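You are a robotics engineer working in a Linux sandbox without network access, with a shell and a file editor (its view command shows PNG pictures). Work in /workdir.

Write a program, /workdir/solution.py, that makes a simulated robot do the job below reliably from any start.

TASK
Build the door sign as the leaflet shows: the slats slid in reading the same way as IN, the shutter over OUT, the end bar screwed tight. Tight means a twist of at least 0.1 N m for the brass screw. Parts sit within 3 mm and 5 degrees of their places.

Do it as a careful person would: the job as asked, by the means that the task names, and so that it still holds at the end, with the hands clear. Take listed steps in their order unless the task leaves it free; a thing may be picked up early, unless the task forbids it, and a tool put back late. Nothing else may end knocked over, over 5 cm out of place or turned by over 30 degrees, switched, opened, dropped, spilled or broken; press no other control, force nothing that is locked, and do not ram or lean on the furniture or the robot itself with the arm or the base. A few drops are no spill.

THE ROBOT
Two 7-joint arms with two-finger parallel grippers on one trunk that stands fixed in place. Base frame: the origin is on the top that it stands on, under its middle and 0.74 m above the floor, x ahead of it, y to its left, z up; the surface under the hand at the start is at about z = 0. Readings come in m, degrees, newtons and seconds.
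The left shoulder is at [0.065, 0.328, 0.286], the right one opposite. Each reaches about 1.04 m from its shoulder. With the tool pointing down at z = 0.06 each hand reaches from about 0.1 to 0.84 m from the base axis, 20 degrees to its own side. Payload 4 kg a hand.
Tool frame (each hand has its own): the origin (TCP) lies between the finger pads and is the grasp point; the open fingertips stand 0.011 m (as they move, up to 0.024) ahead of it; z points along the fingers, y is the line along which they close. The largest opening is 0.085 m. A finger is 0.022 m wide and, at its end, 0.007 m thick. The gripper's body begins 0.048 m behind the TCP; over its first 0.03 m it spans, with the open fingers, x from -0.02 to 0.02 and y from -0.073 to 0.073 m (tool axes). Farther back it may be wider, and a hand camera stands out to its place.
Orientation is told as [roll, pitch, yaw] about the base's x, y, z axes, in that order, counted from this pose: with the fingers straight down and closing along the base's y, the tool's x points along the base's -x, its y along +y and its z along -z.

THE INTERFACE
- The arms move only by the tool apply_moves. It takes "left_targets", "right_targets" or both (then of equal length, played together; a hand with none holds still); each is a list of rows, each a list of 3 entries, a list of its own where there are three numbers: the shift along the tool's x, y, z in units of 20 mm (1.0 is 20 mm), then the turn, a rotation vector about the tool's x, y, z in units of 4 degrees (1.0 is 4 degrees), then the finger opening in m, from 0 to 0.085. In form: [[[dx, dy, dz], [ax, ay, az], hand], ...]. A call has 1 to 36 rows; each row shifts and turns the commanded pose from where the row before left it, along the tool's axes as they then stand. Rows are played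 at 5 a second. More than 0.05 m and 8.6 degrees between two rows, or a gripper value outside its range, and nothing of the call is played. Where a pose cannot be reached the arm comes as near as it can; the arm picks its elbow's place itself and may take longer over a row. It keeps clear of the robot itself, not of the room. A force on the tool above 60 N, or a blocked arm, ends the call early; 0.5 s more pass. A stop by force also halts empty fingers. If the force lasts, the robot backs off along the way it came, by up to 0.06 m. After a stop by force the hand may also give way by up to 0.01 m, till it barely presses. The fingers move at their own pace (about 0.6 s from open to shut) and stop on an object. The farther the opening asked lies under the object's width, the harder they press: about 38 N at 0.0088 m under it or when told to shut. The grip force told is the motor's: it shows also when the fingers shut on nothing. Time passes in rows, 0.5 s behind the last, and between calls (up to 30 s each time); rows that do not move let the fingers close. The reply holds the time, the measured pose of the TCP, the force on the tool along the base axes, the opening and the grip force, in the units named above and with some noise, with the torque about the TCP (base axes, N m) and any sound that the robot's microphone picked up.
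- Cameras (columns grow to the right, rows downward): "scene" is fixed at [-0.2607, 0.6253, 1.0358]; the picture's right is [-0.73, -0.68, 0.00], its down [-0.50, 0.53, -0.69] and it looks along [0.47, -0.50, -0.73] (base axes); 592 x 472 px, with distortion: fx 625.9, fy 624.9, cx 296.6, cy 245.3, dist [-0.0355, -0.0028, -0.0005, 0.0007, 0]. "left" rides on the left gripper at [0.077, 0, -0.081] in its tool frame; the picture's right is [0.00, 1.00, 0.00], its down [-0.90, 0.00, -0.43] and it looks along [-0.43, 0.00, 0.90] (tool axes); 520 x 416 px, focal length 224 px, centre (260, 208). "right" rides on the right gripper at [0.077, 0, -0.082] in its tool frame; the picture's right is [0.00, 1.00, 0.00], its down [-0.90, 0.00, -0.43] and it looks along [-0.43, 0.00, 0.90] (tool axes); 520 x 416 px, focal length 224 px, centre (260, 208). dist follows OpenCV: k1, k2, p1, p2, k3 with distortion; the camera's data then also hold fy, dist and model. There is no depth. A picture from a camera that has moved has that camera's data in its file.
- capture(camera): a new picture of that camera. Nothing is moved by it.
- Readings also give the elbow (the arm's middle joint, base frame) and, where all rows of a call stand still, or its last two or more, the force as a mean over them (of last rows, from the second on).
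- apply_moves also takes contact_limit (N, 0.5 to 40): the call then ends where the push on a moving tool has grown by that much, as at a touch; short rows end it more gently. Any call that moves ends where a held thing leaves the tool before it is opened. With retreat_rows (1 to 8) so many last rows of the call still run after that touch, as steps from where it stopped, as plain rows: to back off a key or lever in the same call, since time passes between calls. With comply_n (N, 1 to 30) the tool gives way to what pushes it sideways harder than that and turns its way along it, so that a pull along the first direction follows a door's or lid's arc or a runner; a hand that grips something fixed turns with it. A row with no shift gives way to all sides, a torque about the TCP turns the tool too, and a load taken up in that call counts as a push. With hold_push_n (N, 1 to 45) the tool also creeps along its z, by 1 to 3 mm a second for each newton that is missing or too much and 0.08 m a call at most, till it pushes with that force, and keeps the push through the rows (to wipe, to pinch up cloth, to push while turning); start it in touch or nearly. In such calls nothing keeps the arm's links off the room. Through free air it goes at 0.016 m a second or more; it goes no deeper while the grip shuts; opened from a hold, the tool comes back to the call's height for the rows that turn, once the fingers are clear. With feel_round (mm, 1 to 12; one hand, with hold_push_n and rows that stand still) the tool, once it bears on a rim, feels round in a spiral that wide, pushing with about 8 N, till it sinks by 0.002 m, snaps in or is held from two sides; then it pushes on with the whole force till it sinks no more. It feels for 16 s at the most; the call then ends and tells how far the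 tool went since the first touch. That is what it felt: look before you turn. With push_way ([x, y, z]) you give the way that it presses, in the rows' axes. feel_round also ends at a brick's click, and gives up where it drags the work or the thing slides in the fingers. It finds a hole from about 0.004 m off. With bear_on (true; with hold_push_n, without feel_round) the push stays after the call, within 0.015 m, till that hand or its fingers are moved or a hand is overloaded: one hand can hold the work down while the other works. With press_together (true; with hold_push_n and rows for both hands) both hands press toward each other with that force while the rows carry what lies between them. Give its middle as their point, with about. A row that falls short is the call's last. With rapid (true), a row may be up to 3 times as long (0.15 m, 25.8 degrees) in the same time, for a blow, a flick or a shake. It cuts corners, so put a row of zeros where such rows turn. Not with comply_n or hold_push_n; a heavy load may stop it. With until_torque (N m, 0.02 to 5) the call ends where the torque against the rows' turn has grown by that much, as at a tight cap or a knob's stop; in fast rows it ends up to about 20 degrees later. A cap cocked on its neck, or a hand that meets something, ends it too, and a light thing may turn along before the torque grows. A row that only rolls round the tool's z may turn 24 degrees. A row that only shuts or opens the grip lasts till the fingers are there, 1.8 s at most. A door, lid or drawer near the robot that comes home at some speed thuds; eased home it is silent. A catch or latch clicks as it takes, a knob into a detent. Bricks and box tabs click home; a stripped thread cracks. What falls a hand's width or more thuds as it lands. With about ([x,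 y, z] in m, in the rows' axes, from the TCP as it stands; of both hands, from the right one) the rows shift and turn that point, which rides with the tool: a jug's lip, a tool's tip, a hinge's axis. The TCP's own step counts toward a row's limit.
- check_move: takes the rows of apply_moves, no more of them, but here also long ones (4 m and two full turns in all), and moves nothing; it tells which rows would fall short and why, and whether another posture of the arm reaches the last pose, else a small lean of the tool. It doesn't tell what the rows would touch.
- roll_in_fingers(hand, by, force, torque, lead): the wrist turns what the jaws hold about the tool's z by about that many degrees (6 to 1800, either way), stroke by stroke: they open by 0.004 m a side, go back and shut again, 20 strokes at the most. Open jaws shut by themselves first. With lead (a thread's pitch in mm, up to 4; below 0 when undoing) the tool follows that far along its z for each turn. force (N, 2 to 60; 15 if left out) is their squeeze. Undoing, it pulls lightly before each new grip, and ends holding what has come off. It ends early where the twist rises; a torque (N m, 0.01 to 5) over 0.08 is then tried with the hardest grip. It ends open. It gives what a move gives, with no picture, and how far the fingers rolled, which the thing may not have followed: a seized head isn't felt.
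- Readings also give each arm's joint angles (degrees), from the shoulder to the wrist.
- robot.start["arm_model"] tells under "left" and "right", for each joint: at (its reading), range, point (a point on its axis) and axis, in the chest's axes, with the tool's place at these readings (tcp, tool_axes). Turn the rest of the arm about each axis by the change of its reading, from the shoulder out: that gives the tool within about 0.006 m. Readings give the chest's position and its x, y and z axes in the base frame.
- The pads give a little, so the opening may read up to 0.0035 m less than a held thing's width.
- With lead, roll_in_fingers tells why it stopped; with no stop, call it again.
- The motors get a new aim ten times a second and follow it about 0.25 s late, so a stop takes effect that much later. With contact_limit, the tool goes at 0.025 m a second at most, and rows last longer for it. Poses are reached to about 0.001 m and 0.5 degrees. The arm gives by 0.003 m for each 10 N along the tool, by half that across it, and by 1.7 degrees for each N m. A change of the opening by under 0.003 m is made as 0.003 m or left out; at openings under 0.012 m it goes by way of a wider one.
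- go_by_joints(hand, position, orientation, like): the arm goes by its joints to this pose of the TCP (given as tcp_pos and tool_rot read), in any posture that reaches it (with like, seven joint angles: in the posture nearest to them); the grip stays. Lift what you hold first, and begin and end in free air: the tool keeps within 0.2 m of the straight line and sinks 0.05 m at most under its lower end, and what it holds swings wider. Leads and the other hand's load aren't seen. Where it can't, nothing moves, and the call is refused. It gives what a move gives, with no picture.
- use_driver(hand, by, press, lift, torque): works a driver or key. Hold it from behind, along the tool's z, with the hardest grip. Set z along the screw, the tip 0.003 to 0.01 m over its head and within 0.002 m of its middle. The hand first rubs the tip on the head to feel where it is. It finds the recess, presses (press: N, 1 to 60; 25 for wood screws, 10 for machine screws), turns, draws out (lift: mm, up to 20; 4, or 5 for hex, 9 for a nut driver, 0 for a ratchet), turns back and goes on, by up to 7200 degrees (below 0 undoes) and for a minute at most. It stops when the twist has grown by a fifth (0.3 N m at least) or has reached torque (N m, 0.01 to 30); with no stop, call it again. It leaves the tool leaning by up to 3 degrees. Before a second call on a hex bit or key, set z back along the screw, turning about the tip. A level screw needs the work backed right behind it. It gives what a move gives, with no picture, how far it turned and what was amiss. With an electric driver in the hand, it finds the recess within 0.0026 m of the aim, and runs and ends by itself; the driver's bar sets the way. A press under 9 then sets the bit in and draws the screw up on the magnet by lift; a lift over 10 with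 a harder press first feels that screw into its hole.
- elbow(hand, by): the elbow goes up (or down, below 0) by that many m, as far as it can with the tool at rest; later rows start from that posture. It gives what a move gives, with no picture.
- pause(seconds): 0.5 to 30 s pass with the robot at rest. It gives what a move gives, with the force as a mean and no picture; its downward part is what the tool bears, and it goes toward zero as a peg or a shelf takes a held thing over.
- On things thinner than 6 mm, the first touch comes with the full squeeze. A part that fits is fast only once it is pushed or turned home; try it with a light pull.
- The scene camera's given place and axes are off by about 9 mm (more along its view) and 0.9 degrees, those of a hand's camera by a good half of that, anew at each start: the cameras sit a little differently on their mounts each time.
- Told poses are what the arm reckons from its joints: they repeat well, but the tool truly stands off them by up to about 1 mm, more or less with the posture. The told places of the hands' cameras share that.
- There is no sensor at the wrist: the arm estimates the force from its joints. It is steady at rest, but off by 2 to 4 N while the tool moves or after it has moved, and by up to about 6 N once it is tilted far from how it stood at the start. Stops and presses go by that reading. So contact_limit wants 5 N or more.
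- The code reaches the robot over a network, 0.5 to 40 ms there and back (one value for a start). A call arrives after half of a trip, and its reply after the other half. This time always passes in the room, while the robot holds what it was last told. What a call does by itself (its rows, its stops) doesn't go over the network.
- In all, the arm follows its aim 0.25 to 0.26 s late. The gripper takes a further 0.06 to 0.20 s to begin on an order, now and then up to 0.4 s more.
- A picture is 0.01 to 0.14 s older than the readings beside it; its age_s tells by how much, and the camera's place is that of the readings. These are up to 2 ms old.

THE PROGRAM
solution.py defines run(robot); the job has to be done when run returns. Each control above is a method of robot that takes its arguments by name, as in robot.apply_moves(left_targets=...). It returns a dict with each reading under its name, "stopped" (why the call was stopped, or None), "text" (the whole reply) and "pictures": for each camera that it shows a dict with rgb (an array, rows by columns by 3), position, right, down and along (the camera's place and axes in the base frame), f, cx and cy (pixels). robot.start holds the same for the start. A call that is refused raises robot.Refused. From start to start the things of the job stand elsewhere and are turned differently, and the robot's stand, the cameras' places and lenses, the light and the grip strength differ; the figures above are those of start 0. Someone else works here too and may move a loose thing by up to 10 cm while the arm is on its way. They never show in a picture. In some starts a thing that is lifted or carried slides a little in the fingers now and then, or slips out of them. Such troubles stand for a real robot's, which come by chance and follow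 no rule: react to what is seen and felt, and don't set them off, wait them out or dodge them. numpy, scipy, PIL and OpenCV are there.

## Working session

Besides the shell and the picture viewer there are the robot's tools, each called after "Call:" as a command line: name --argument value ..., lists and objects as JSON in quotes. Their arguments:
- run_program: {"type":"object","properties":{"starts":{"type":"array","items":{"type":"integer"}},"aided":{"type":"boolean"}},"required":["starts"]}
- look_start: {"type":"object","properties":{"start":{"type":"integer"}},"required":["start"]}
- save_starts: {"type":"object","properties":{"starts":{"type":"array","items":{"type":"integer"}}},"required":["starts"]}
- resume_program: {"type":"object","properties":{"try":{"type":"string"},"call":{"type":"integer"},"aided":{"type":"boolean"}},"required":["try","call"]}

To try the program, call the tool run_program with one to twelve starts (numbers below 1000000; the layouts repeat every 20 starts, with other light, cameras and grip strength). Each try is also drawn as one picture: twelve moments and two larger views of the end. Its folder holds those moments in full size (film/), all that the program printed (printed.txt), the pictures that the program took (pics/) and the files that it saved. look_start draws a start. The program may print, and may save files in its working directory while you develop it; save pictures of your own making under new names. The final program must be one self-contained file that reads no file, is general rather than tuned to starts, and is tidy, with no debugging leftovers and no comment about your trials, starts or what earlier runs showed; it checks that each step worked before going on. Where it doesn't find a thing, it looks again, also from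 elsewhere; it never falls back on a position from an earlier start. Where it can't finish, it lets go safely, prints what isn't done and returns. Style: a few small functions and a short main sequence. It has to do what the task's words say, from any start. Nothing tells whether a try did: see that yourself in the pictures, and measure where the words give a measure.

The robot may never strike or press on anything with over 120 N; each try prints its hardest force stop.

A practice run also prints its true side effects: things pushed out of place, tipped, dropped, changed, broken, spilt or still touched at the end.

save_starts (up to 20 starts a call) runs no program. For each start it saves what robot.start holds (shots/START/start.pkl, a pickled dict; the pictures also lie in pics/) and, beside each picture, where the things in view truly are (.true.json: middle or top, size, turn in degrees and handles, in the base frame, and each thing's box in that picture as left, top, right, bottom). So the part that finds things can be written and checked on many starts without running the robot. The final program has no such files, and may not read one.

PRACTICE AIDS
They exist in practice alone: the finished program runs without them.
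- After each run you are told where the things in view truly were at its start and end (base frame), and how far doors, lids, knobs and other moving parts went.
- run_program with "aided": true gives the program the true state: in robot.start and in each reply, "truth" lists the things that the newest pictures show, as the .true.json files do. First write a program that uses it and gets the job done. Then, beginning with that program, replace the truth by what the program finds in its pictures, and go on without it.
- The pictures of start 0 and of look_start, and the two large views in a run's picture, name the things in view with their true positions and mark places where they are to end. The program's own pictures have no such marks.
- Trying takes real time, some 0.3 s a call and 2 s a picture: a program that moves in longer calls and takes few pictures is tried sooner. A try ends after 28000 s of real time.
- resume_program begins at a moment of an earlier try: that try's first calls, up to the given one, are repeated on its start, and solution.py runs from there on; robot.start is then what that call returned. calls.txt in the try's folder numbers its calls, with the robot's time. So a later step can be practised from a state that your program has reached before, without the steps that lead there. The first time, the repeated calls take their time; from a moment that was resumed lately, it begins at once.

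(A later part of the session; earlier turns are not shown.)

```bash
cd /workdir; wc -l dev/p*.py; cat dev/p1_arm.py
```

```text
  262 dev/p1_arm.py
  349 dev/p2_see.py
  108 dev/p3_bench.py
  401 dev/p4_hands.py
  300 dev/p5_job.py
 1420 total
from collections import namedtuple
from contextlib import suppress
from itertools import product

import cv2
import numpy as np
from scipy.optimize import least_squares
from scipy.spatial.transform import Rotation

UPPER_ARM, FOREARM, HAND, SHOULDER_Z = 0.4208, 0.3143, 0.310, 0.286

# The board's frame: x runs as the words read, from the closed end to the mouth; z = 0 is the bench.
TRACK, CLOSED_END, MOUTH, HOLE = 0.03575, -0.0993, 0.060, 0.070
POCKET_FLOOR, FACE, BAR_TOP, SLAT_TOP = 0.0103, 0.016, 0.026, 0.027
# The screwdriver is worked to and fro by so many degrees each way.
SWING = 48


class Unfinished(Exception):
    """The job cannot go on."""


def frame(x=0.0, y=0.0, z=0.0, yaw=0.0):
    """A level pose as a 4 x 4 matrix."""
    c, s = np.cos(np.radians(yaw)), np.sin(np.radians(yaw))
    return np.array([[c, -s, 0, x], [s, c, 0, y], [0, 0, 1, z], [0, 0, 0, 1.0]])


def pitch(angle):
    """A turn about y that dips the x axis."""
    c, s = np.cos(np.radians(angle)), np.sin(np.radians(angle))
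    return np.array([[c, 0, s, 0], [0, 1, 0, 0], [-s, 0, c, 0], [0, 0, 0, 1.0]])


def pointing(lean=0.0):
    """The tool pointing down with its camera on the +x side, the fingers leaning that way."""
    return pitch(-lean) @ np.diag([1.0, -1.0, -1.0, 1.0])


def moved(pose, points):
    """The points carried by a pose, or by each of a stack of poses."""
    return np.asarray(points) @ pose[..., :3, :3].swapaxes(-1, -2) + (pose[:, None, :3, 3] if pose.ndim > 2 else pose[:3, 3])


def wrap(angle):
    return (angle + 180) % 360 - 180


def bearing(vector):
    return np.degrees(np.arctan2(vector[1], vector[0]))


def heading(pose):
    return bearing(pose[:2, 0])


def footprint(pose):
    """The level pose on the bench under a pose."""
    return frame(*pose[:2, 3], 0, heading(pose))


def alike(one, other):
    return np.linalg.norm((one - other)[:2, 3]) < 0.015 and abs(wrap(heading(one) - heading(other))) < 20


def line(start, goal, pace):
    """Poses in a straight line up to the goal, at most `pace` metres apart and with turns that fit into a row."""
    shift = (goal - start)[:3, 3]
    turn = Rotation.from_matrix(start[:3, :3].T @ goal[:3, :3]).as_rotvec()
    count = int(max(np.linalg.norm(shift) / pace, np.linalg.norm(turn) / min(4 * pace, 0.145))) + 1
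    poses = [frame(*start[:3, 3] + shift * step / count) for step in range(1, count + 1)]
    for step, pose in enumerate(poses, 1):
        pose[:3, :3] = start[:3, :3] @ Rotation.from_rotvec(turn * step / count).as_matrix()
    return poses


def fingertip(opening):
    """How far the fingertips stand ahead of the TCP."""
    return 0.0106 + 0.057 * (np.sqrt(1 - (0.65 - (0.085 - opening) / 0.114) ** 2) - 0.76)


class Arm:
    def __init__(self, robot, side):
        self.robot, self.side = robot, side
        self.sign = 1 if side == "left" else -1
        self.base = np.array(robot.start["arm_model"][side]["point"][0][:2])
        self.note(robot.start)
        self.aim, self.opening = self.pose, 0.085
        camera = robot.start["pictures"][side]
        self.lever = np.array([camera["right"], camera["down"], camera["along"]]) @ (camera["position"] - self.pose[:3, 3])
        self.mount = np.zeros(6)
        self.parked, self.adrift, self.knocks = False, False, 0
        self.load = self.held = self.reference = None

    def note(self, reply):
        self.reply, self.stopped = reply, reply["stopped"]
        self.width = reply[self.side + "_grip_width"]
        self.pose = frame(*reply[self.side + "_tcp_pos"])
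        turn = Rotation.from_euler("xyz", reply[self.side + "_tool_rot"], degrees=True)
        self.pose[:3, :3] = turn.as_matrix() @ np.diag([-1.0, 1.0, -1.0])

    def joints(self, pose):
        """Joint angles that reach the pose with the elbow straight up, or None."""
        span = moved(pose, [0, 0, -HAND]) - [*self.base, SHOULDER_Z]
        length = np.linalg.norm(span)
        if not 0.245 < length < 0.725:
            return None
        elbow = np.arccos((length**2 - UPPER_ARM**2 - FOREARM**2) / (2 * UPPER_ARM * FOREARM))
        shoulder = np.arccos(span[2] / length) - np.arcsin(FOREARM * np.sin(elbow) / length)
        swing = np.arctan2(span[1], span[0])
        wrist = Rotation.from_euler("ZY", [swing, shoulder + elbow]).as_matrix().T @ pose[:3, :3]
        roll, bend = np.arctan2(wrist[1, 2], wrist[0, 2]), np.arccos(np.clip(wrist[2, 2], -1, 1))
        twist = np.arctan2(-wrist[2, 1], wrist[2, 0])
        return np.degrees([swing, shoulder, 0, elbow, roll, bend, twist]) * [-self.sign, 1, 1, 1, self.sign, 1, self.sign]

    def strain(self, *poses):
        """0 where the arm reaches all poses at ease, more towards its limits, inf beyond them."""
        worst = 0.0
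        for pose in poses:
            q = self.joints(pose)
            if q is None or not 2 < q[5] < 112 or abs(q[4]) > 95 or abs(q[6]) > 168:
                return np.inf
            off_post = np.linalg.norm(np.linspace(self.base, moved(pose, [0, 0, -HAND])[:2], 20), axis=1).min()
            worst = max(worst, (abs(q[6]) - 115) / 30, (q[3] - 130) / 20, (35 - q[3]) / 20, (0.09 - off_post) * 60)
        return worst

    def play(self, poses, free=False, **options):
        """Moves through the poses, in free air with an eye on the elbow; tells whether the hand got to the last one."""
        rows, rolls = [], []
        for goal in poses:
            for pose in line(self.aim, goal, 0.048):
                step, joints = np.linalg.inv(self.aim) @ pose, self.joints(pose)
                turn = Rotation.from_matrix(step[:3, :3]).as_rotvec(degrees=True)
                rows.append([(step[:3, 3] / 0.02).tolist(), (turn / 4).tolist(), self.opening])
                rolls.append(0.0 if joints is None else joints[4])
                self.aim = pose
        while rows:
            lagging = abs(np.append(rolls, np.inf) - self.reply[self.side + "_joint angles"][4]) > 22
            count = np.clip(lagging.argmax(), 2, 8) if free else 36
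            part, rows, rolls = rows[:count], rows[count:], rolls[count:]
            self.note(self.robot.apply_moves(**{self.side + "_targets": part}, **options))
            if free and not self.stopped:
                self.raise_elbow()
            if self.stopped:
                break
        if not self.stopped and np.linalg.norm((self.aim - self.pose)[:3, 3]) > 0.002:
            self.note(self.robot.apply_moves(**{self.side + "_targets": [[[0, 0, 0], [0, 0, 0], self.opening]] * 5}))
            self.adrift |= np.linalg.norm((self.aim - self.pose)[:3, 3]) > 0.002
        miss = np.linalg.inv(self.aim) @ self.pose
        arrived = np.linalg.norm(miss[:3, 3]) < 0.005 and np.trace(miss[:3, :3]) > 2.997
        if self.stopped or not arrived:
            self.aim, self.adrift = self.pose.copy(), True
        if "row's line" in str(self.stopped):
            self.aim[:3, :3] = poses[-1][:3, :3]
        if "passed its limit" in str(self.stopped):
            self.knocks += 1
            if self.knocks > 2:
                raise Unfinished("something unseen is in the " + self.side + " arm's way")
        return arrived and not self.stopped

    def raise_elbow(self):
        """Brings the elbow back up if it has swung far out to the side, where a wall may be."""
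        elbow, wrist = self.reply[self.side + "_elbow"][:2] - self.base, moved(self.pose, [0, 0, -HAND])[:2] - self.base
        ahead, aside, _ = moved(frame(yaw=-bearing(wrist)), [*elbow, 0])
        if ahead > 0.05 and abs(aside) > 0.08:
            with suppress(self.robot.Refused):
                self.note(self.robot.elbow(hand=self.side, by=0.2))

    def slide(self, goal, pace=0.03, **options):
        """Goes in a straight line, by at most `pace` metres a row."""
        return self.play(line(self.aim, goal, pace) + [goal], **options)

    def polar(self, pose):
        """Radius, azimuth, height, twist and lean of a tool pose, as seen from the arm's base."""
        out = pose[:2, 3] - self.base
        lean = np.degrees(np.arcsin(pose[2, 0]))
        return np.array([np.linalg.norm(out), bearing(out), pose[2, 3], wrap(heading(pose) - bearing(out)), lean])

    def at(self, radius, azimuth, height, twist, lean=0.0):
        return frame(*self.base, height, azimuth) @ frame(radius, yaw=twist) @ pointing(lean)

    def sweep(self, goal, pace, bow=np.zeros(5)):
        """Poses that swing round the base to the goal, so that the wrist never has to pass its stop."""
        start, end = self.polar(self.aim), self.polar(goal)
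        most = abs(end - start) + 4 * abs(bow)
        length = np.linalg.norm([most[0], np.radians(most[1]) * max(start[0], end[0]), most[2]])
        turn = np.hypot(abs((end - start)[[1, 3]].sum()) + 4 * abs(bow[[1, 3]].sum()), most[4])
        shares = np.linspace(0, 1, int(max(length / pace, turn / 7.5)) + 2)[1:]
        return np.array([self.at(*start + (end - start) * t + 4 * t * (1 - t) * bow) for t in shares])

    def travel(self, goal, bow=np.zeros(5)):
        return self.play([*self.sweep(goal, 0.04, bow), goal], free=True)

    def grip(self, opening):
        self.opening = opening
        return self.play([self.aim])

    def release(self):
        self.grip(self.load.width + 0.011)
        self.load = None

    def squared(self, pose, grip):
        """Where a thing that lay at the pose is once the fingers have centred it and turned it square."""
        square = frame(yaw=heading(self.pose) - heading(pose @ grip)) @ pose
        square[:3, 3] = pose[:3, 3]
        return square @ frame(0, square[:3, 1] @ (self.pose - square)[:3, 3])

    def lowest(self, tool):
        """How high the lowest point of the load is with the tool at this pose."""
        return moved(tool @ self.held, self.load.corners)[:, 2].min()

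    def lifted(self, tool, height):
        return frame(z=height - self.lowest(tool)) @ tool

    def tool_for(self, pose):
        """Where the tool has to be for its load to be at the pose."""
        return pose @ np.linalg.inv(self.held)

    def rise(self, height):
        if self.aim[2, 3] < height - 0.005:
            self.slide(frame(z=height - self.aim[2, 3]) @ self.aim, 0.02)

    def jump(self, goal, joints):
        """Goes by the joints, after which the pose that later rows start from is known exactly."""
        angles = Rotation.from_matrix(goal[:3, :3] @ np.diag([-1.0, 1.0, -1.0])).as_euler("xyz", degrees=True)
        self.note(self.robot.go_by_joints(hand=self.side, position=goal[:3, 3].tolist(), orientation=angles.tolist(), like=list(joints)))
        self.aim, self.adrift = goal, False

    def anchor(self):
        """Makes the commanded pose known again after a stop, and brings the elbow back up if it has strayed."""
        joints = self.reply[self.side + "_joint angles"]
        with suppress(self.robot.Refused):
            if abs(wrap(joints[2])) > 65 or joints[5] < -5:
                self.rise(0.22)
                self.untangle()
            elif self.adrift:
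                self.jump(self.pose, joints)

    def untangle(self):
        """Goes to a posture with the elbow up, above the same part of the bench."""
        radius, azimuth = self.polar(self.aim)[:2]
        goal = self.at(min(radius, 0.42), azimuth, 0.33, 0)
        self.jump(goal, self.joints(goal).tolist())

    def park(self):
        """Folds the arm close to its base and swings it aside."""
        if not self.parked:
            azimuth = self.polar(self.aim)[1]
            self.rise(0.12)
            self.anchor()
            self.opening = 0.02
            self.fold((0.28, azimuth), (0.175, azimuth), (0.175, 90 * self.sign))
            self.parked = True

    def unpark(self, goal):
        if self.parked:
            self.fold((0.175, self.polar(goal)[1]), (0.28, self.polar(goal)[1]))
            self.parked, self.adrift = False, True

    def fold(self, *stations):
        for radius, azimuth in stations:
            self.travel(self.at(radius, azimuth, 0.29, 90 * self.sign))
```

```bash
cd /workdir; cat dev/p2_see.py
```

```text
def block(x0, x1, half, z0, z1, cut=0.0):
    """Corners of a block that is symmetric about y = 0, its upright edges cut off by `cut`."""
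    plan = [(x0, half - cut), (x0 + cut, half), (x1 - cut, half), (x1, half - cut)]
    return np.array([(x, side * y, z) for x, y in plan for side in (1, -1) for z in (z0, z1)]) / 1000


def rod(x0, x1, radius):
    """Points round both ends of a cylinder along x."""
    turn = np.radians(np.arange(0, 360, 30))
    return np.array([(x, radius * np.cos(a), radius * np.sin(a)) for x in (x0, x1) for a in turn]) / 1000


# The ink of the slats' words, in cells of 2 x 3 mm.
FAMILY_DOCTOR = ("48754146203640155246355203762440146553034453025443356654353431575630",
                 "49733257512673367157256100496510057159483039486001117713840274683970",
                 "49853556732457456157256101179200057149483029585001007712840274697930",
                 "59613512654424246256256344268300157464145355136444127720353441683683")
MORNINGS_ONLY = ("26720352133331253321441132532530321332412434100343411530333521276254",
                 "16972793471175282471476241841684326710216842004920681685334911049671",
                 "14597483560066295840424851841417926702742479105920592418934910107921",
                 "15354373153352272362420441742511622643735445111543632411634733516931")
# From the screw's own frame (origin in the head, x towards the tip) to where it lies or stands on the bench.
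SCREW_LYING, SCREW_STANDING = frame(z=0.0052) @ pitch(8), frame(z=0.024) @ pitch(90)
SCREW_GRIP = np.linalg.inv(SCREW_LYING) @ frame(z=0.001) @ pointing(50) @ frame(0.011, 0, -fingertip(0.0104))
# Likewise for the screwdriver, whose own frame is in its tip.
DRIVER_LYING = frame(0.1025, 0, 0.0055) @ pitch(3.3)
DRIVER_STANDING = pitch(90) @ np.linalg.inv(DRIVER_LYING)
DRIVER_GRIP = DRIVER_LYING @ frame(-0.17) @ pointing(58) @ frame(z=-0.014)

# One way for a thing to rest: its convex solids, its width between the fingers, the height of its top face,
# the turn after which it looks the same, the grips for fitting it and those that will do for shifting it.
Posture = namedtuple("Posture", "solids width top symmetry grips spare_grips")


class Thing:
    """A part of the job: how it looks, how a rough match may be mistaken, how it is held, and what is known of its pose."""

    def __init__(self, name, colour, least, *postures, marks=(), text=None, doubts=()):
        self.name, self.colour, self.least, self.marks, self.text, self.doubts = name, colour, least, marks, text, doubts
        self.postures, self.pose, self.home, self.fitted = postures, None, None, False
        self.assume(postures[0])

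    def assume(self, posture):
        self.solids, self.width, self.top, self.symmetry, self.grips, self.spare_grips = self.posture = posture
        self.face_down = self.text is not None and posture is not self.postures[0]
        self.corners = np.vstack(self.solids)
        self.low, self.high = self.corners.min(0), self.corners.max(0)

    @property
    def raised(self):
        """Whether it lies on something other than the bench."""
        return self.pose[2, 3] > 0.001

    def box(self, margin=0.0):
        low, high = self.low * 1000 - margin * 1000, self.high * 1000 + margin * 1000
        return block(low[0], high[0], high[1], 0, self.high[2] * 1000)

    def rim(self):
        """Points round its plan, about 2 cm apart."""
        xs, ys = (np.linspace(self.low[i], self.high[i], int((self.high[i] - self.low[i]) / 0.02) + 2) for i in (0, 1))
        return np.array([(x, y, 0) for x in xs for y in ys if x in xs[[0, -1]] or y in ys[[0, -1]]])

    def distance(self, points):
        local = moved(np.linalg.inv(self.pose), points)[..., :2]
        return np.linalg.norm(local - np.clip(local, self.low[:2], self.high[:2]), axis=-1)


def from_above(width, tips, reach=0.0):
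    """Upright grips with the fingertips at a height: at the middle, and up to `reach` from it."""
    shifts = (0, 0.5, -0.5, 1, -1) if reach else (0,)
    return [frame(shift * reach, 0, tips + fingertip(width), yaw) @ pointing() for shift in shifts for yaw in (180, 0)]


def slats():
    slat, shutter = ([block(-half, half, 15.4, 0, 3, 3), block(-half, half, 12.5, 3, 11, 2)] for half in (79.3, 39.5))
    face_up = Posture(slat, 0.025, 0.011, 360, from_above(0.025, 0.0042)[:1], from_above(0.025, 0.0042, 0.055))
    by_an_end = [frame(yaw=yaw) @ frame(-0.05, 0, 0.0108) @ pointing(60) @ frame(z=-fingertip(0.031)) for yaw in (0, 180)]
    face_down = Posture([solid * [1, 1, -1] + [0, 0, 0.011] for solid in slat], 0.031, 0.011, 180, by_an_end, from_above(0.031, 0.0042, 0.055))
    shutter = Posture(shutter + [block(-5, 5, 10.5, 11, 21)], 0.025, 0.011, 180, from_above(0.025, 0.0042), from_above(0.025, 0.0042, 0.027))
    return [Thing("name slat", "blue", 0.66, face_up, face_down, text=FAMILY_DOCTOR),
            Thing("hours slat", "yellow", 0.66, face_up, face_down, text=MORNINGS_ONLY),
            Thing("shutter", "grey", 0.4, shutter)]


def screw_and_driver():
    screw = [rod(-1.5, 2, 5), rod(2, 23, 2.5), rod(23, 24, 1.8)]
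    askew = [frame(yaw=yaw) @ grip for yaw in (0, 20, -20) for grip in from_above(0.0104, 0.002)]
    lying = Posture([moved(SCREW_LYING, solid) for solid in screw], 0.0104, 0.004, 360, [SCREW_LYING @ SCREW_GRIP], askew)
    round_head = [frame(yaw=yaw) @ SCREW_STANDING @ SCREW_GRIP for yaw in range(0, 360, 30)]
    standing = Posture([moved(SCREW_STANDING, solid) for solid in screw], 0.0104, 0.025, 1, round_head, round_head)
    handle = np.vstack([rod(-204, -203, 7), rod(-196, -157, 16), rod(-128, -127, 13)])
    driver = [moved(DRIVER_LYING, solid) for solid in (handle, rod(-127, -106, 13), rod(-106, -2, 2.7))]
    across = [frame(x, 0, 0.0145, yaw) @ pointing(lean) @ frame(z=-0.013) for x in (-0.045, -0.06) for yaw in (0, 180) for lean in (0, 20, -20)]
    marks = [("red", block(-98, -85, 11, 0, 0)), ("red", block(-22, -6, 10, 0, 0)), ("solid", block(5, 95, 1.5, 0, 0))]
    return [Thing("screw", "brass", 0.4, lying, standing, doubts=[frame(0.022, yaw=180)]),
            Thing("screwdriver", "solid", 0.3, Posture(driver, 0.0328, 0.017, 360, [DRIVER_GRIP], across), marks=marks)]


def things():
    board = [block(-115, 115, 62, 0, 16), block(-105.3, 60, 58.9, 16, 21.8), block(-105.3, -99.3, 59, 16, 23.6)]
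    board = Posture(board, 0.0463, FACE, 360, from_above(0.0463, 0.0172, 0.044), [])
    marks = [("wood", block(82, 112, 58, 0, 0)), ("green", block(-15, 55, 9, 0, 0) - [0, TRACK, 0])]
    bar = Posture([block(-55.8, 55.8, 8.5, 0, 16)], 0.017, 0.016, 180, from_above(0.017, 0.0103), from_above(0.017, 0.008, 0.04))
    return [Thing("board", "solid", 0.55, board, marks=marks, doubts=[frame(0.018), frame(-0.018)]),
            *slats(), Thing("end bar", "grey", 0.4, bar), *screw_and_driver()]


def ramp(value, zero, one):
    return np.clip((value - zero) / (one - zero), 0, 1)


def fill(image, points, value=1):
    cv2.fillConvexPoly(image, cv2.convexHull(np.round(np.clip(points, -9999, 9999) * 8).astype(np.int32)), value, shift=3)


def sample(image, pixels):
    pixels = pixels.astype(np.float32)
    return cv2.remap(image, pixels[..., 0], pixels[..., 1], cv2.INTER_LINEAR)


def tints(rgb):
    """How warm, how verdant and how light colours are."""
    red, green, blue = np.moveaxis(np.log(rgb + 8), -1, 0)
    return np.array([red - blue, green - (red + blue) / 2, (red + green + blue) / 3])


def plain(warm, verdant, light):
    return ramp(np.hypot(warm, 2 * verdant), 0.22, 0.13)


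def foreign(warm, verdant, light):
    """Neither the plain bench nor a stain on it."""
    stain = ramp(warm, 0.75, 0.65) * ramp(abs(verdant - 0.075 * warm), 0.035, 0.02) * ramp(abs(light), 0.4, 0.3) * (warm > 0)
    return (1 - plain(warm, verdant, light)) * (1 - stain)


COLOURS = {
    "plain": plain,
    "solid": foreign,
    "bench": lambda w, v, light: 1 - foreign(w, v, light),
    "light": lambda w, v, light: light,
    "cold light": lambda w, v, light: light - w / 2 - v / 3,
    "blue": lambda w, v, light: ramp(w, -0.12, -0.25),
    "yellow": lambda w, v, light: ramp(w, 0.7, 1.0) * ramp(v, 0.12, 0.22),
    "brass": lambda w, v, light: ramp(w, 0.25, 0.5) * ramp(v, -0.12, -0.04) * np.maximum(ramp(w / 2 - light, 0.25, 0.45), ramp(w, 0.7, 0.9)),
    "wood": lambda w, v, light: ramp(w, 0.5, 0.7) * ramp(abs(v + 0.04), 0.15, 0.08),
    "red": lambda w, v, light: ramp(v, -0.12, -0.25) * ramp(w, 0.6, 0.9),
    "green": lambda w, v, light: ramp(v, 0.15, 0.3) * ramp(w, 0.7, 0.5),
    "grey": lambda w, v, light: ramp(w, 0.13, 0.22) * ramp(w, 0.55, 0.45) * ramp(abs(v + 0.01), 0.08, 0.05) * ramp(light, -0.45, -0.25),
}


class View:
    """A picture of a hand camera, with its geometry and its colours."""

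    def __init__(self, arm, picture):
        self.arm, self.tool = arm, arm.pose
        self.axes = np.array([picture["right"], picture["down"], picture["along"]])
        self.focal, self.centre = picture["f"], np.array([picture["cx"], picture["cy"]]) - 0.5
        self.picture, self.clear = picture["rgb"], np.ones(picture["rgb"].shape[:2], np.float32)
        half, tip = arm.width / 2, fingertip(arm.width)
        knuckle = tip / 2 - 0.042
        pad = [(x, half + y, tip + z) for x in (-0.013, 0.014) for y, z in ((-0.003, 0.002), (0.011, 0.002), (0.018, -0.054), (-0.003, -0.054))]
        link = [(x, y, z) for x in (-0.02, 0.021) for y, z in ((half - 0.003, knuckle), (half + 0.029, knuckle), (half / 2 + 0.051, -0.055), (0.012, -0.05))]
        for solid in (pad, link, block(-20, 21, 73, -78, -50)):
            for side in (1, -1):
                fill(self.clear, self.project(moved(self.tool, np.array(solid) * [1, side, 1])), 0)
        if arm.load:
            fill(self.clear, self.project(moved(self.tool @ arm.held, arm.load.corners)), 0)
        tint = tints(self.rgb)
        bench = (abs(tint[0] + 0.3) < 0.15) & (abs(tint[1] - 0.02) < 0.05) & (self.clear > 0)
        self.usual = np.median(tint[:, bench], axis=1) if bench.sum() > 500 else np.float32([-0.3, 0.02, 4.7])

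    @property
    def rgb(self):
        return cv2.GaussianBlur(self.picture.astype(np.float32), (0, 0), 0.7)

    def colour(self, name, rgb=None):
        """How much of a colour each pixel of the picture, or each one given, has, judged against the bench's usual tint."""
        return COLOURS[name](*(tint - usual for tint, usual in zip(tints(self.rgb if rgb is None else rgb), self.usual)))

    def camera(self, mount=None):
        """The camera's place and axes, corrected for how it really sits on its mount."""
        mount = self.arm.mount if mount is None else mount
        return self.tool[:3, 3] + (self.arm.lever + mount[:3]) @ self.axes, Rotation.from_rotvec(mount[3:]).as_matrix() @ self.axes

    def project(self, points, mount=None):
        origin, axes = self.camera(mount)
        local = (points - origin) @ axes.T
        return local[..., :2] / np.maximum(local[..., 2:], 0.005) * self.focal + self.centre


def chart(views, colour, pose, xs, ys):
    """A colour's plan on the grid xs, ys in the plane of the pose; near views count most, unseen is 0."""
    grid = moved(pose, np.stack([*np.meshgrid(xs, ys), np.zeros((len(ys), len(xs)))], -1))
    total, weights = 0.0, 1e-6
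    for view in views:
        pixels = view.project(grid)
        weight = sample(view.clear, pixels) / ((grid - view.camera()[0]) ** 2).sum(-1) ** 2
        total, weights = total + weight * sample(view.colour(colour), pixels), weights + weight
    return (total / weights).astype(np.float32)


def search(views, thing, centre, radius, level=0.0, taken=()):
    """The best matches of the thing's plan view within the radius and off the places taken, as (score, pose)."""
    step = np.clip(radius / 120, 0.0008, 0.002) * (2 if thing.marks else 1)
    size = int((np.hypot(*np.maximum(thing.high, -thing.low)[:2]) + 0.014) / step)
    ticks = np.arange(-int(radius / step) - size, int(radius / step) + size + 1) * step
    parts = [(thing.colour, thing.solids)] + [(colour, [mark]) for colour, mark in thing.marks]
    bench, *layers = [chart(views, colour, frame(*centre, level + thing.top), ticks, ticks) for colour, _ in [("bench", 0)] + parts]
    if thing.text:
        layers[0] = cv2.morphologyEx(layers[0], cv2.MORPH_CLOSE, np.ones((int(0.008 / step) * 2 + 1,) * 2))
    around = np.minimum(1 - layers[0], 1 if level else bench)
    for corners in taken:
        for layer, value in ((layers[0], 0), (around, 0.8)):
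            fill(layer, (corners[:, :2] - centre - ticks[0]) / step, value)
    best, yaws, found = -1.0, 0, []
    for yaw in range(0, 360, 6):
        masks = np.zeros((len(parts), 2 * size + 1, 2 * size + 1), np.float32)
        for mask, (_, solids) in zip(masks, parts):
            for points in solids:
                fill(mask, moved(frame(yaw=yaw), points)[:, :2] / step + size)
        gap = cv2.distanceTransform((1 - masks[0]).astype(np.uint8), cv2.DIST_L2, 3) * step
        ring = ((gap > 0.004) & (gap < 0.013)).astype(np.float32)
        apart, *inside = [cv2.matchTemplate(layer, mask / mask.sum(), cv2.TM_CCORR) for layer, mask in zip([around] + layers, [ring, *masks])]
        score = np.prod(np.maximum(inside, 0), 0) ** (1 / len(inside)) * apart**2
        best, yaws = np.maximum(best, score), np.where(score > best, yaw, yaws)
    for _ in range(4):
        row, column = np.unravel_index(best.argmax(), best.shape)
        found.append((best[row, column], frame(*(centre + ticks[[column + size, row + size]]), level, yaws[row, column])))
        cv2.circle(best, (int(column), int(row)), int(0.03 / step), -1, -1)
    return found


def read(views, slat, pose):
    """The pose, turned round and shifted so that the slat's words match best, and how well they match."""
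    letters, fits = cv2.resize(np.float32([list(row) for row in ("0" * 68, *slat.text, "0" * 68)]), (272, 36)), []
    for turned in (pose, pose @ frame(yaw=180)):
        ink = chart(views, "light", turned @ frame(z=slat.top), np.arange(-147.5, 148) / 2000, np.arange(25.5, -26, -1) / 2000)
        ink = (cv2.GaussianBlur(ink, (0, 0), 1.5) - cv2.blur(ink, (41, 105))) * (1 if slat.colour == "blue" else -1)
        _, match, _, (column, row) = cv2.minMaxLoc(cv2.matchTemplate(ink, letters, cv2.TM_CCOEFF_NORMED))
        fits.append((turned @ frame((column - 12) / 2000, (8 - row) / 2000) if match > slat.least else turned, match))
    return max(fits, key=lambda fit: fit[1])


def dark_spot(view, pose, radius=0.0033, shade="light"):
    """The pose shifted to the middle of the round spot near its origin, or None."""
    ticks, turns = np.arange(-0.0051, 0.0052, 0.00015), np.arange(24) * np.pi / 12
    middles = np.array([(x, y, 0) for x in ticks for y in ticks])
    inside, outside = (sample(view.colour(shade), view.project(moved(pose, middles[:, None] + ring * np.c_[np.cos(turns), np.sin(turns), 0 * turns])))
                       for ring in (0.7 * radius, 1.3 * radius))
    contrast = np.sort(outside - inside, axis=1)[:, :16].mean(1)
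    return pose @ frame(*middles[contrast > 0.8 * contrast.max()].mean(0)) if contrast.max() > 0.2 else None


def outline(view, solids, pose):
    """Points on the silhouette of the solids, and its outward normals in the picture."""
    points, normals, cover = [], [], np.zeros_like(view.clear)
    for solid in solids:
        flat = view.project(moved(pose, solid))
        fill(cover, flat)
        hull = cv2.convexHull(flat.astype(np.float32), returnPoints=False)[:, 0]
        sides = flat[np.roll(hull, -1)] - flat[hull]
        counts = np.diff(np.ceil(np.linalg.norm(sides, axis=1).cumsum() / 2), prepend=0).clip(max=60).astype(int)
        for i, j, along, count in zip(hull, np.roll(hull, -1), sides, counts):
            points += [solid[i] + (solid[j] - solid[i]) * (k + 0.5) / count for k in range(count)]
            normals += [np.array([along[1], -along[0]]) / np.linalg.norm(along)] * count
    points, normals = np.array(points), np.array(normals)
    free = sample(cover, (view.project(moved(pose, points)) + 2.5 * normals)[None])[0] < 0.5
    return points[free], normals[free]


def edges(view, thing, pose, span):
    """Where, within `span` pixels of the silhouette, the background's hue gives way to another."""
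    points, normals = outline(view, thing.solids, pose)
    pixels = view.project(moved(pose, points))
    steps = np.arange(-span - 2, span + 2.1, 0.25)
    probes = pixels[:, None] + steps[:, None] * normals[:, None]
    strip = sample(view.rgb, probes) + 8
    behind = strip[:, -6:].mean(1, keepdims=True)
    unlike = np.linalg.norm(np.cross(strip, behind), axis=2) / np.linalg.norm(behind, axis=2) / np.sqrt(np.linalg.norm(strip, axis=2))
    fall = unlike[:, :-8] - unlike[:, 8:]
    peak = (fall * np.linalg.norm(strip[:, :-8] - strip[:, 8:], axis=2) if span < 3 else fall).argmax(1)
    found = (fall.max(1) > 0.25) & (peak > 0) & (peak < fall.shape[1] - 1)
    if thing.marks:
        found &= view.colour("wood", strip[:, -1] - 8) < 0.5
    visible = sample(view.clear, probes).min(1) > 0.9
    return points[visible], normals[visible], np.where(found, (pixels * normals).sum(1) + steps[4:-4][peak], np.nan)[visible]


def refine(views, thing, pose, raised=False, guesses=None):
    """Fits the pose to the silhouettes and tells what share of them agrees; the board's ends must agree by themselves.

    A raised thing's height and slope are fitted too. Given a guess for each view, so is the camera's mount.
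    """
    arm = views[0].arm
    scale = np.array([0.01, 0.01, 0.01 * raised, 10, 5 * raised, 1] + [0.005] * 3 + [0.01] * 3)[:12 if guesses else 6]
    for span in (10, 6, 3, 2) if thing.marks or raised else (6, 3, 2):
        found = [edges(view, thing, guesses[i] if guesses and span == 10 else pose, span) for i, view in enumerate(views)]

        def changed(change):
            return pose @ frame(*change[:4]) @ pitch(change[4]), arm.mount + change[6:] if guesses else None

        def gaps(change):
            trial, mount = changed(change)
            return np.concatenate([(view.project(moved(trial, points), mount) * normals).sum(1) + 0.6 * np.tanh(change[5]) - seen
                                   for view, (points, normals, seen) in zip(views, found)])

        change = scale * least_squares(lambda x: np.append(np.nan_to_num(gaps(x * scale)), 0.3 * x), np.zeros(len(scale)),
                                       loss="cauchy", f_scale=span / 5, max_nfev=15).x
        agrees, (pose, mount) = abs(gaps(change)) < 1, changed(change)
        if guesses:
            arm.mount = mount
    ends = agrees[np.concatenate([abs(points[:, 0]) > 0.114 for points, *_ in found])]
    return pose, min(agrees.sum() / max(len(agrees), 20), ends.mean() + 0.1 if len(ends) > 10 else 1)


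def fit(views, thing, pose, raised=False):
    """The thing's pose by its silhouette, its words and its hole, and how well the pictures bear that out."""
    pose, share = refine(views, thing, pose, raised)
    if thing.text:
        worded, match = read(views, thing, pose)
        return (pose, 1.2 * share * (match < 0.6)) if thing.face_down else (worded, max(share, match))
    hole = dark_spot(views[0], pose @ frame(z=thing.top)) if thing.name == "end bar" and len(views) == 1 else None
    return pose if hole is None else pose @ frame(pose[:3, 0] @ (hole - pose)[:3, 3]), share


def creep(before, after, thing, held):
    """By how many pixels the held thing's ends and middle have shifted between two pictures."""
    shifts = []
    for x in np.linspace(thing.low[0], thing.high[0], 5):
        strips = []
        for view, reach in ((before, 10), (after, 18)):
            spot = before.project(moved(before.tool @ held, [[x, -thing.width / 3, thing.top], [x, thing.width / 3, thing.top]]))
            pixels = np.linspace(*spot, 12)[None] + np.arange(-reach, reach, 0.25)[:, None, None] * [0, 1]
            strip = sample(np.log(view.rgb + 8), pixels)
            strips.append(np.sqrt(np.linalg.norm(strip[4:] - strip[:-4], axis=2) + 0.02))
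        match = cv2.matchTemplate(strips[1], strips[0], cv2.TM_CCOEFF_NORMED)[:, 0]
        shifts.append((match.argmax() / 4 - 8, match.max()))
    return np.array(shifts)


def screw_length(view):
    """How far along its axis the gripped screw seems to reach."""
    xs = np.arange(0.01, 0.034, 0.0002)
    shank = moved(view.tool @ np.linalg.inv(SCREW_GRIP), [[(x, y, 0) for x in xs] for y in (-0.001, 0, 0.001)])
    return xs[sample(view.colour("yellow"), view.project(shank)).mean(0) > 0.5].max(initial=0)
```

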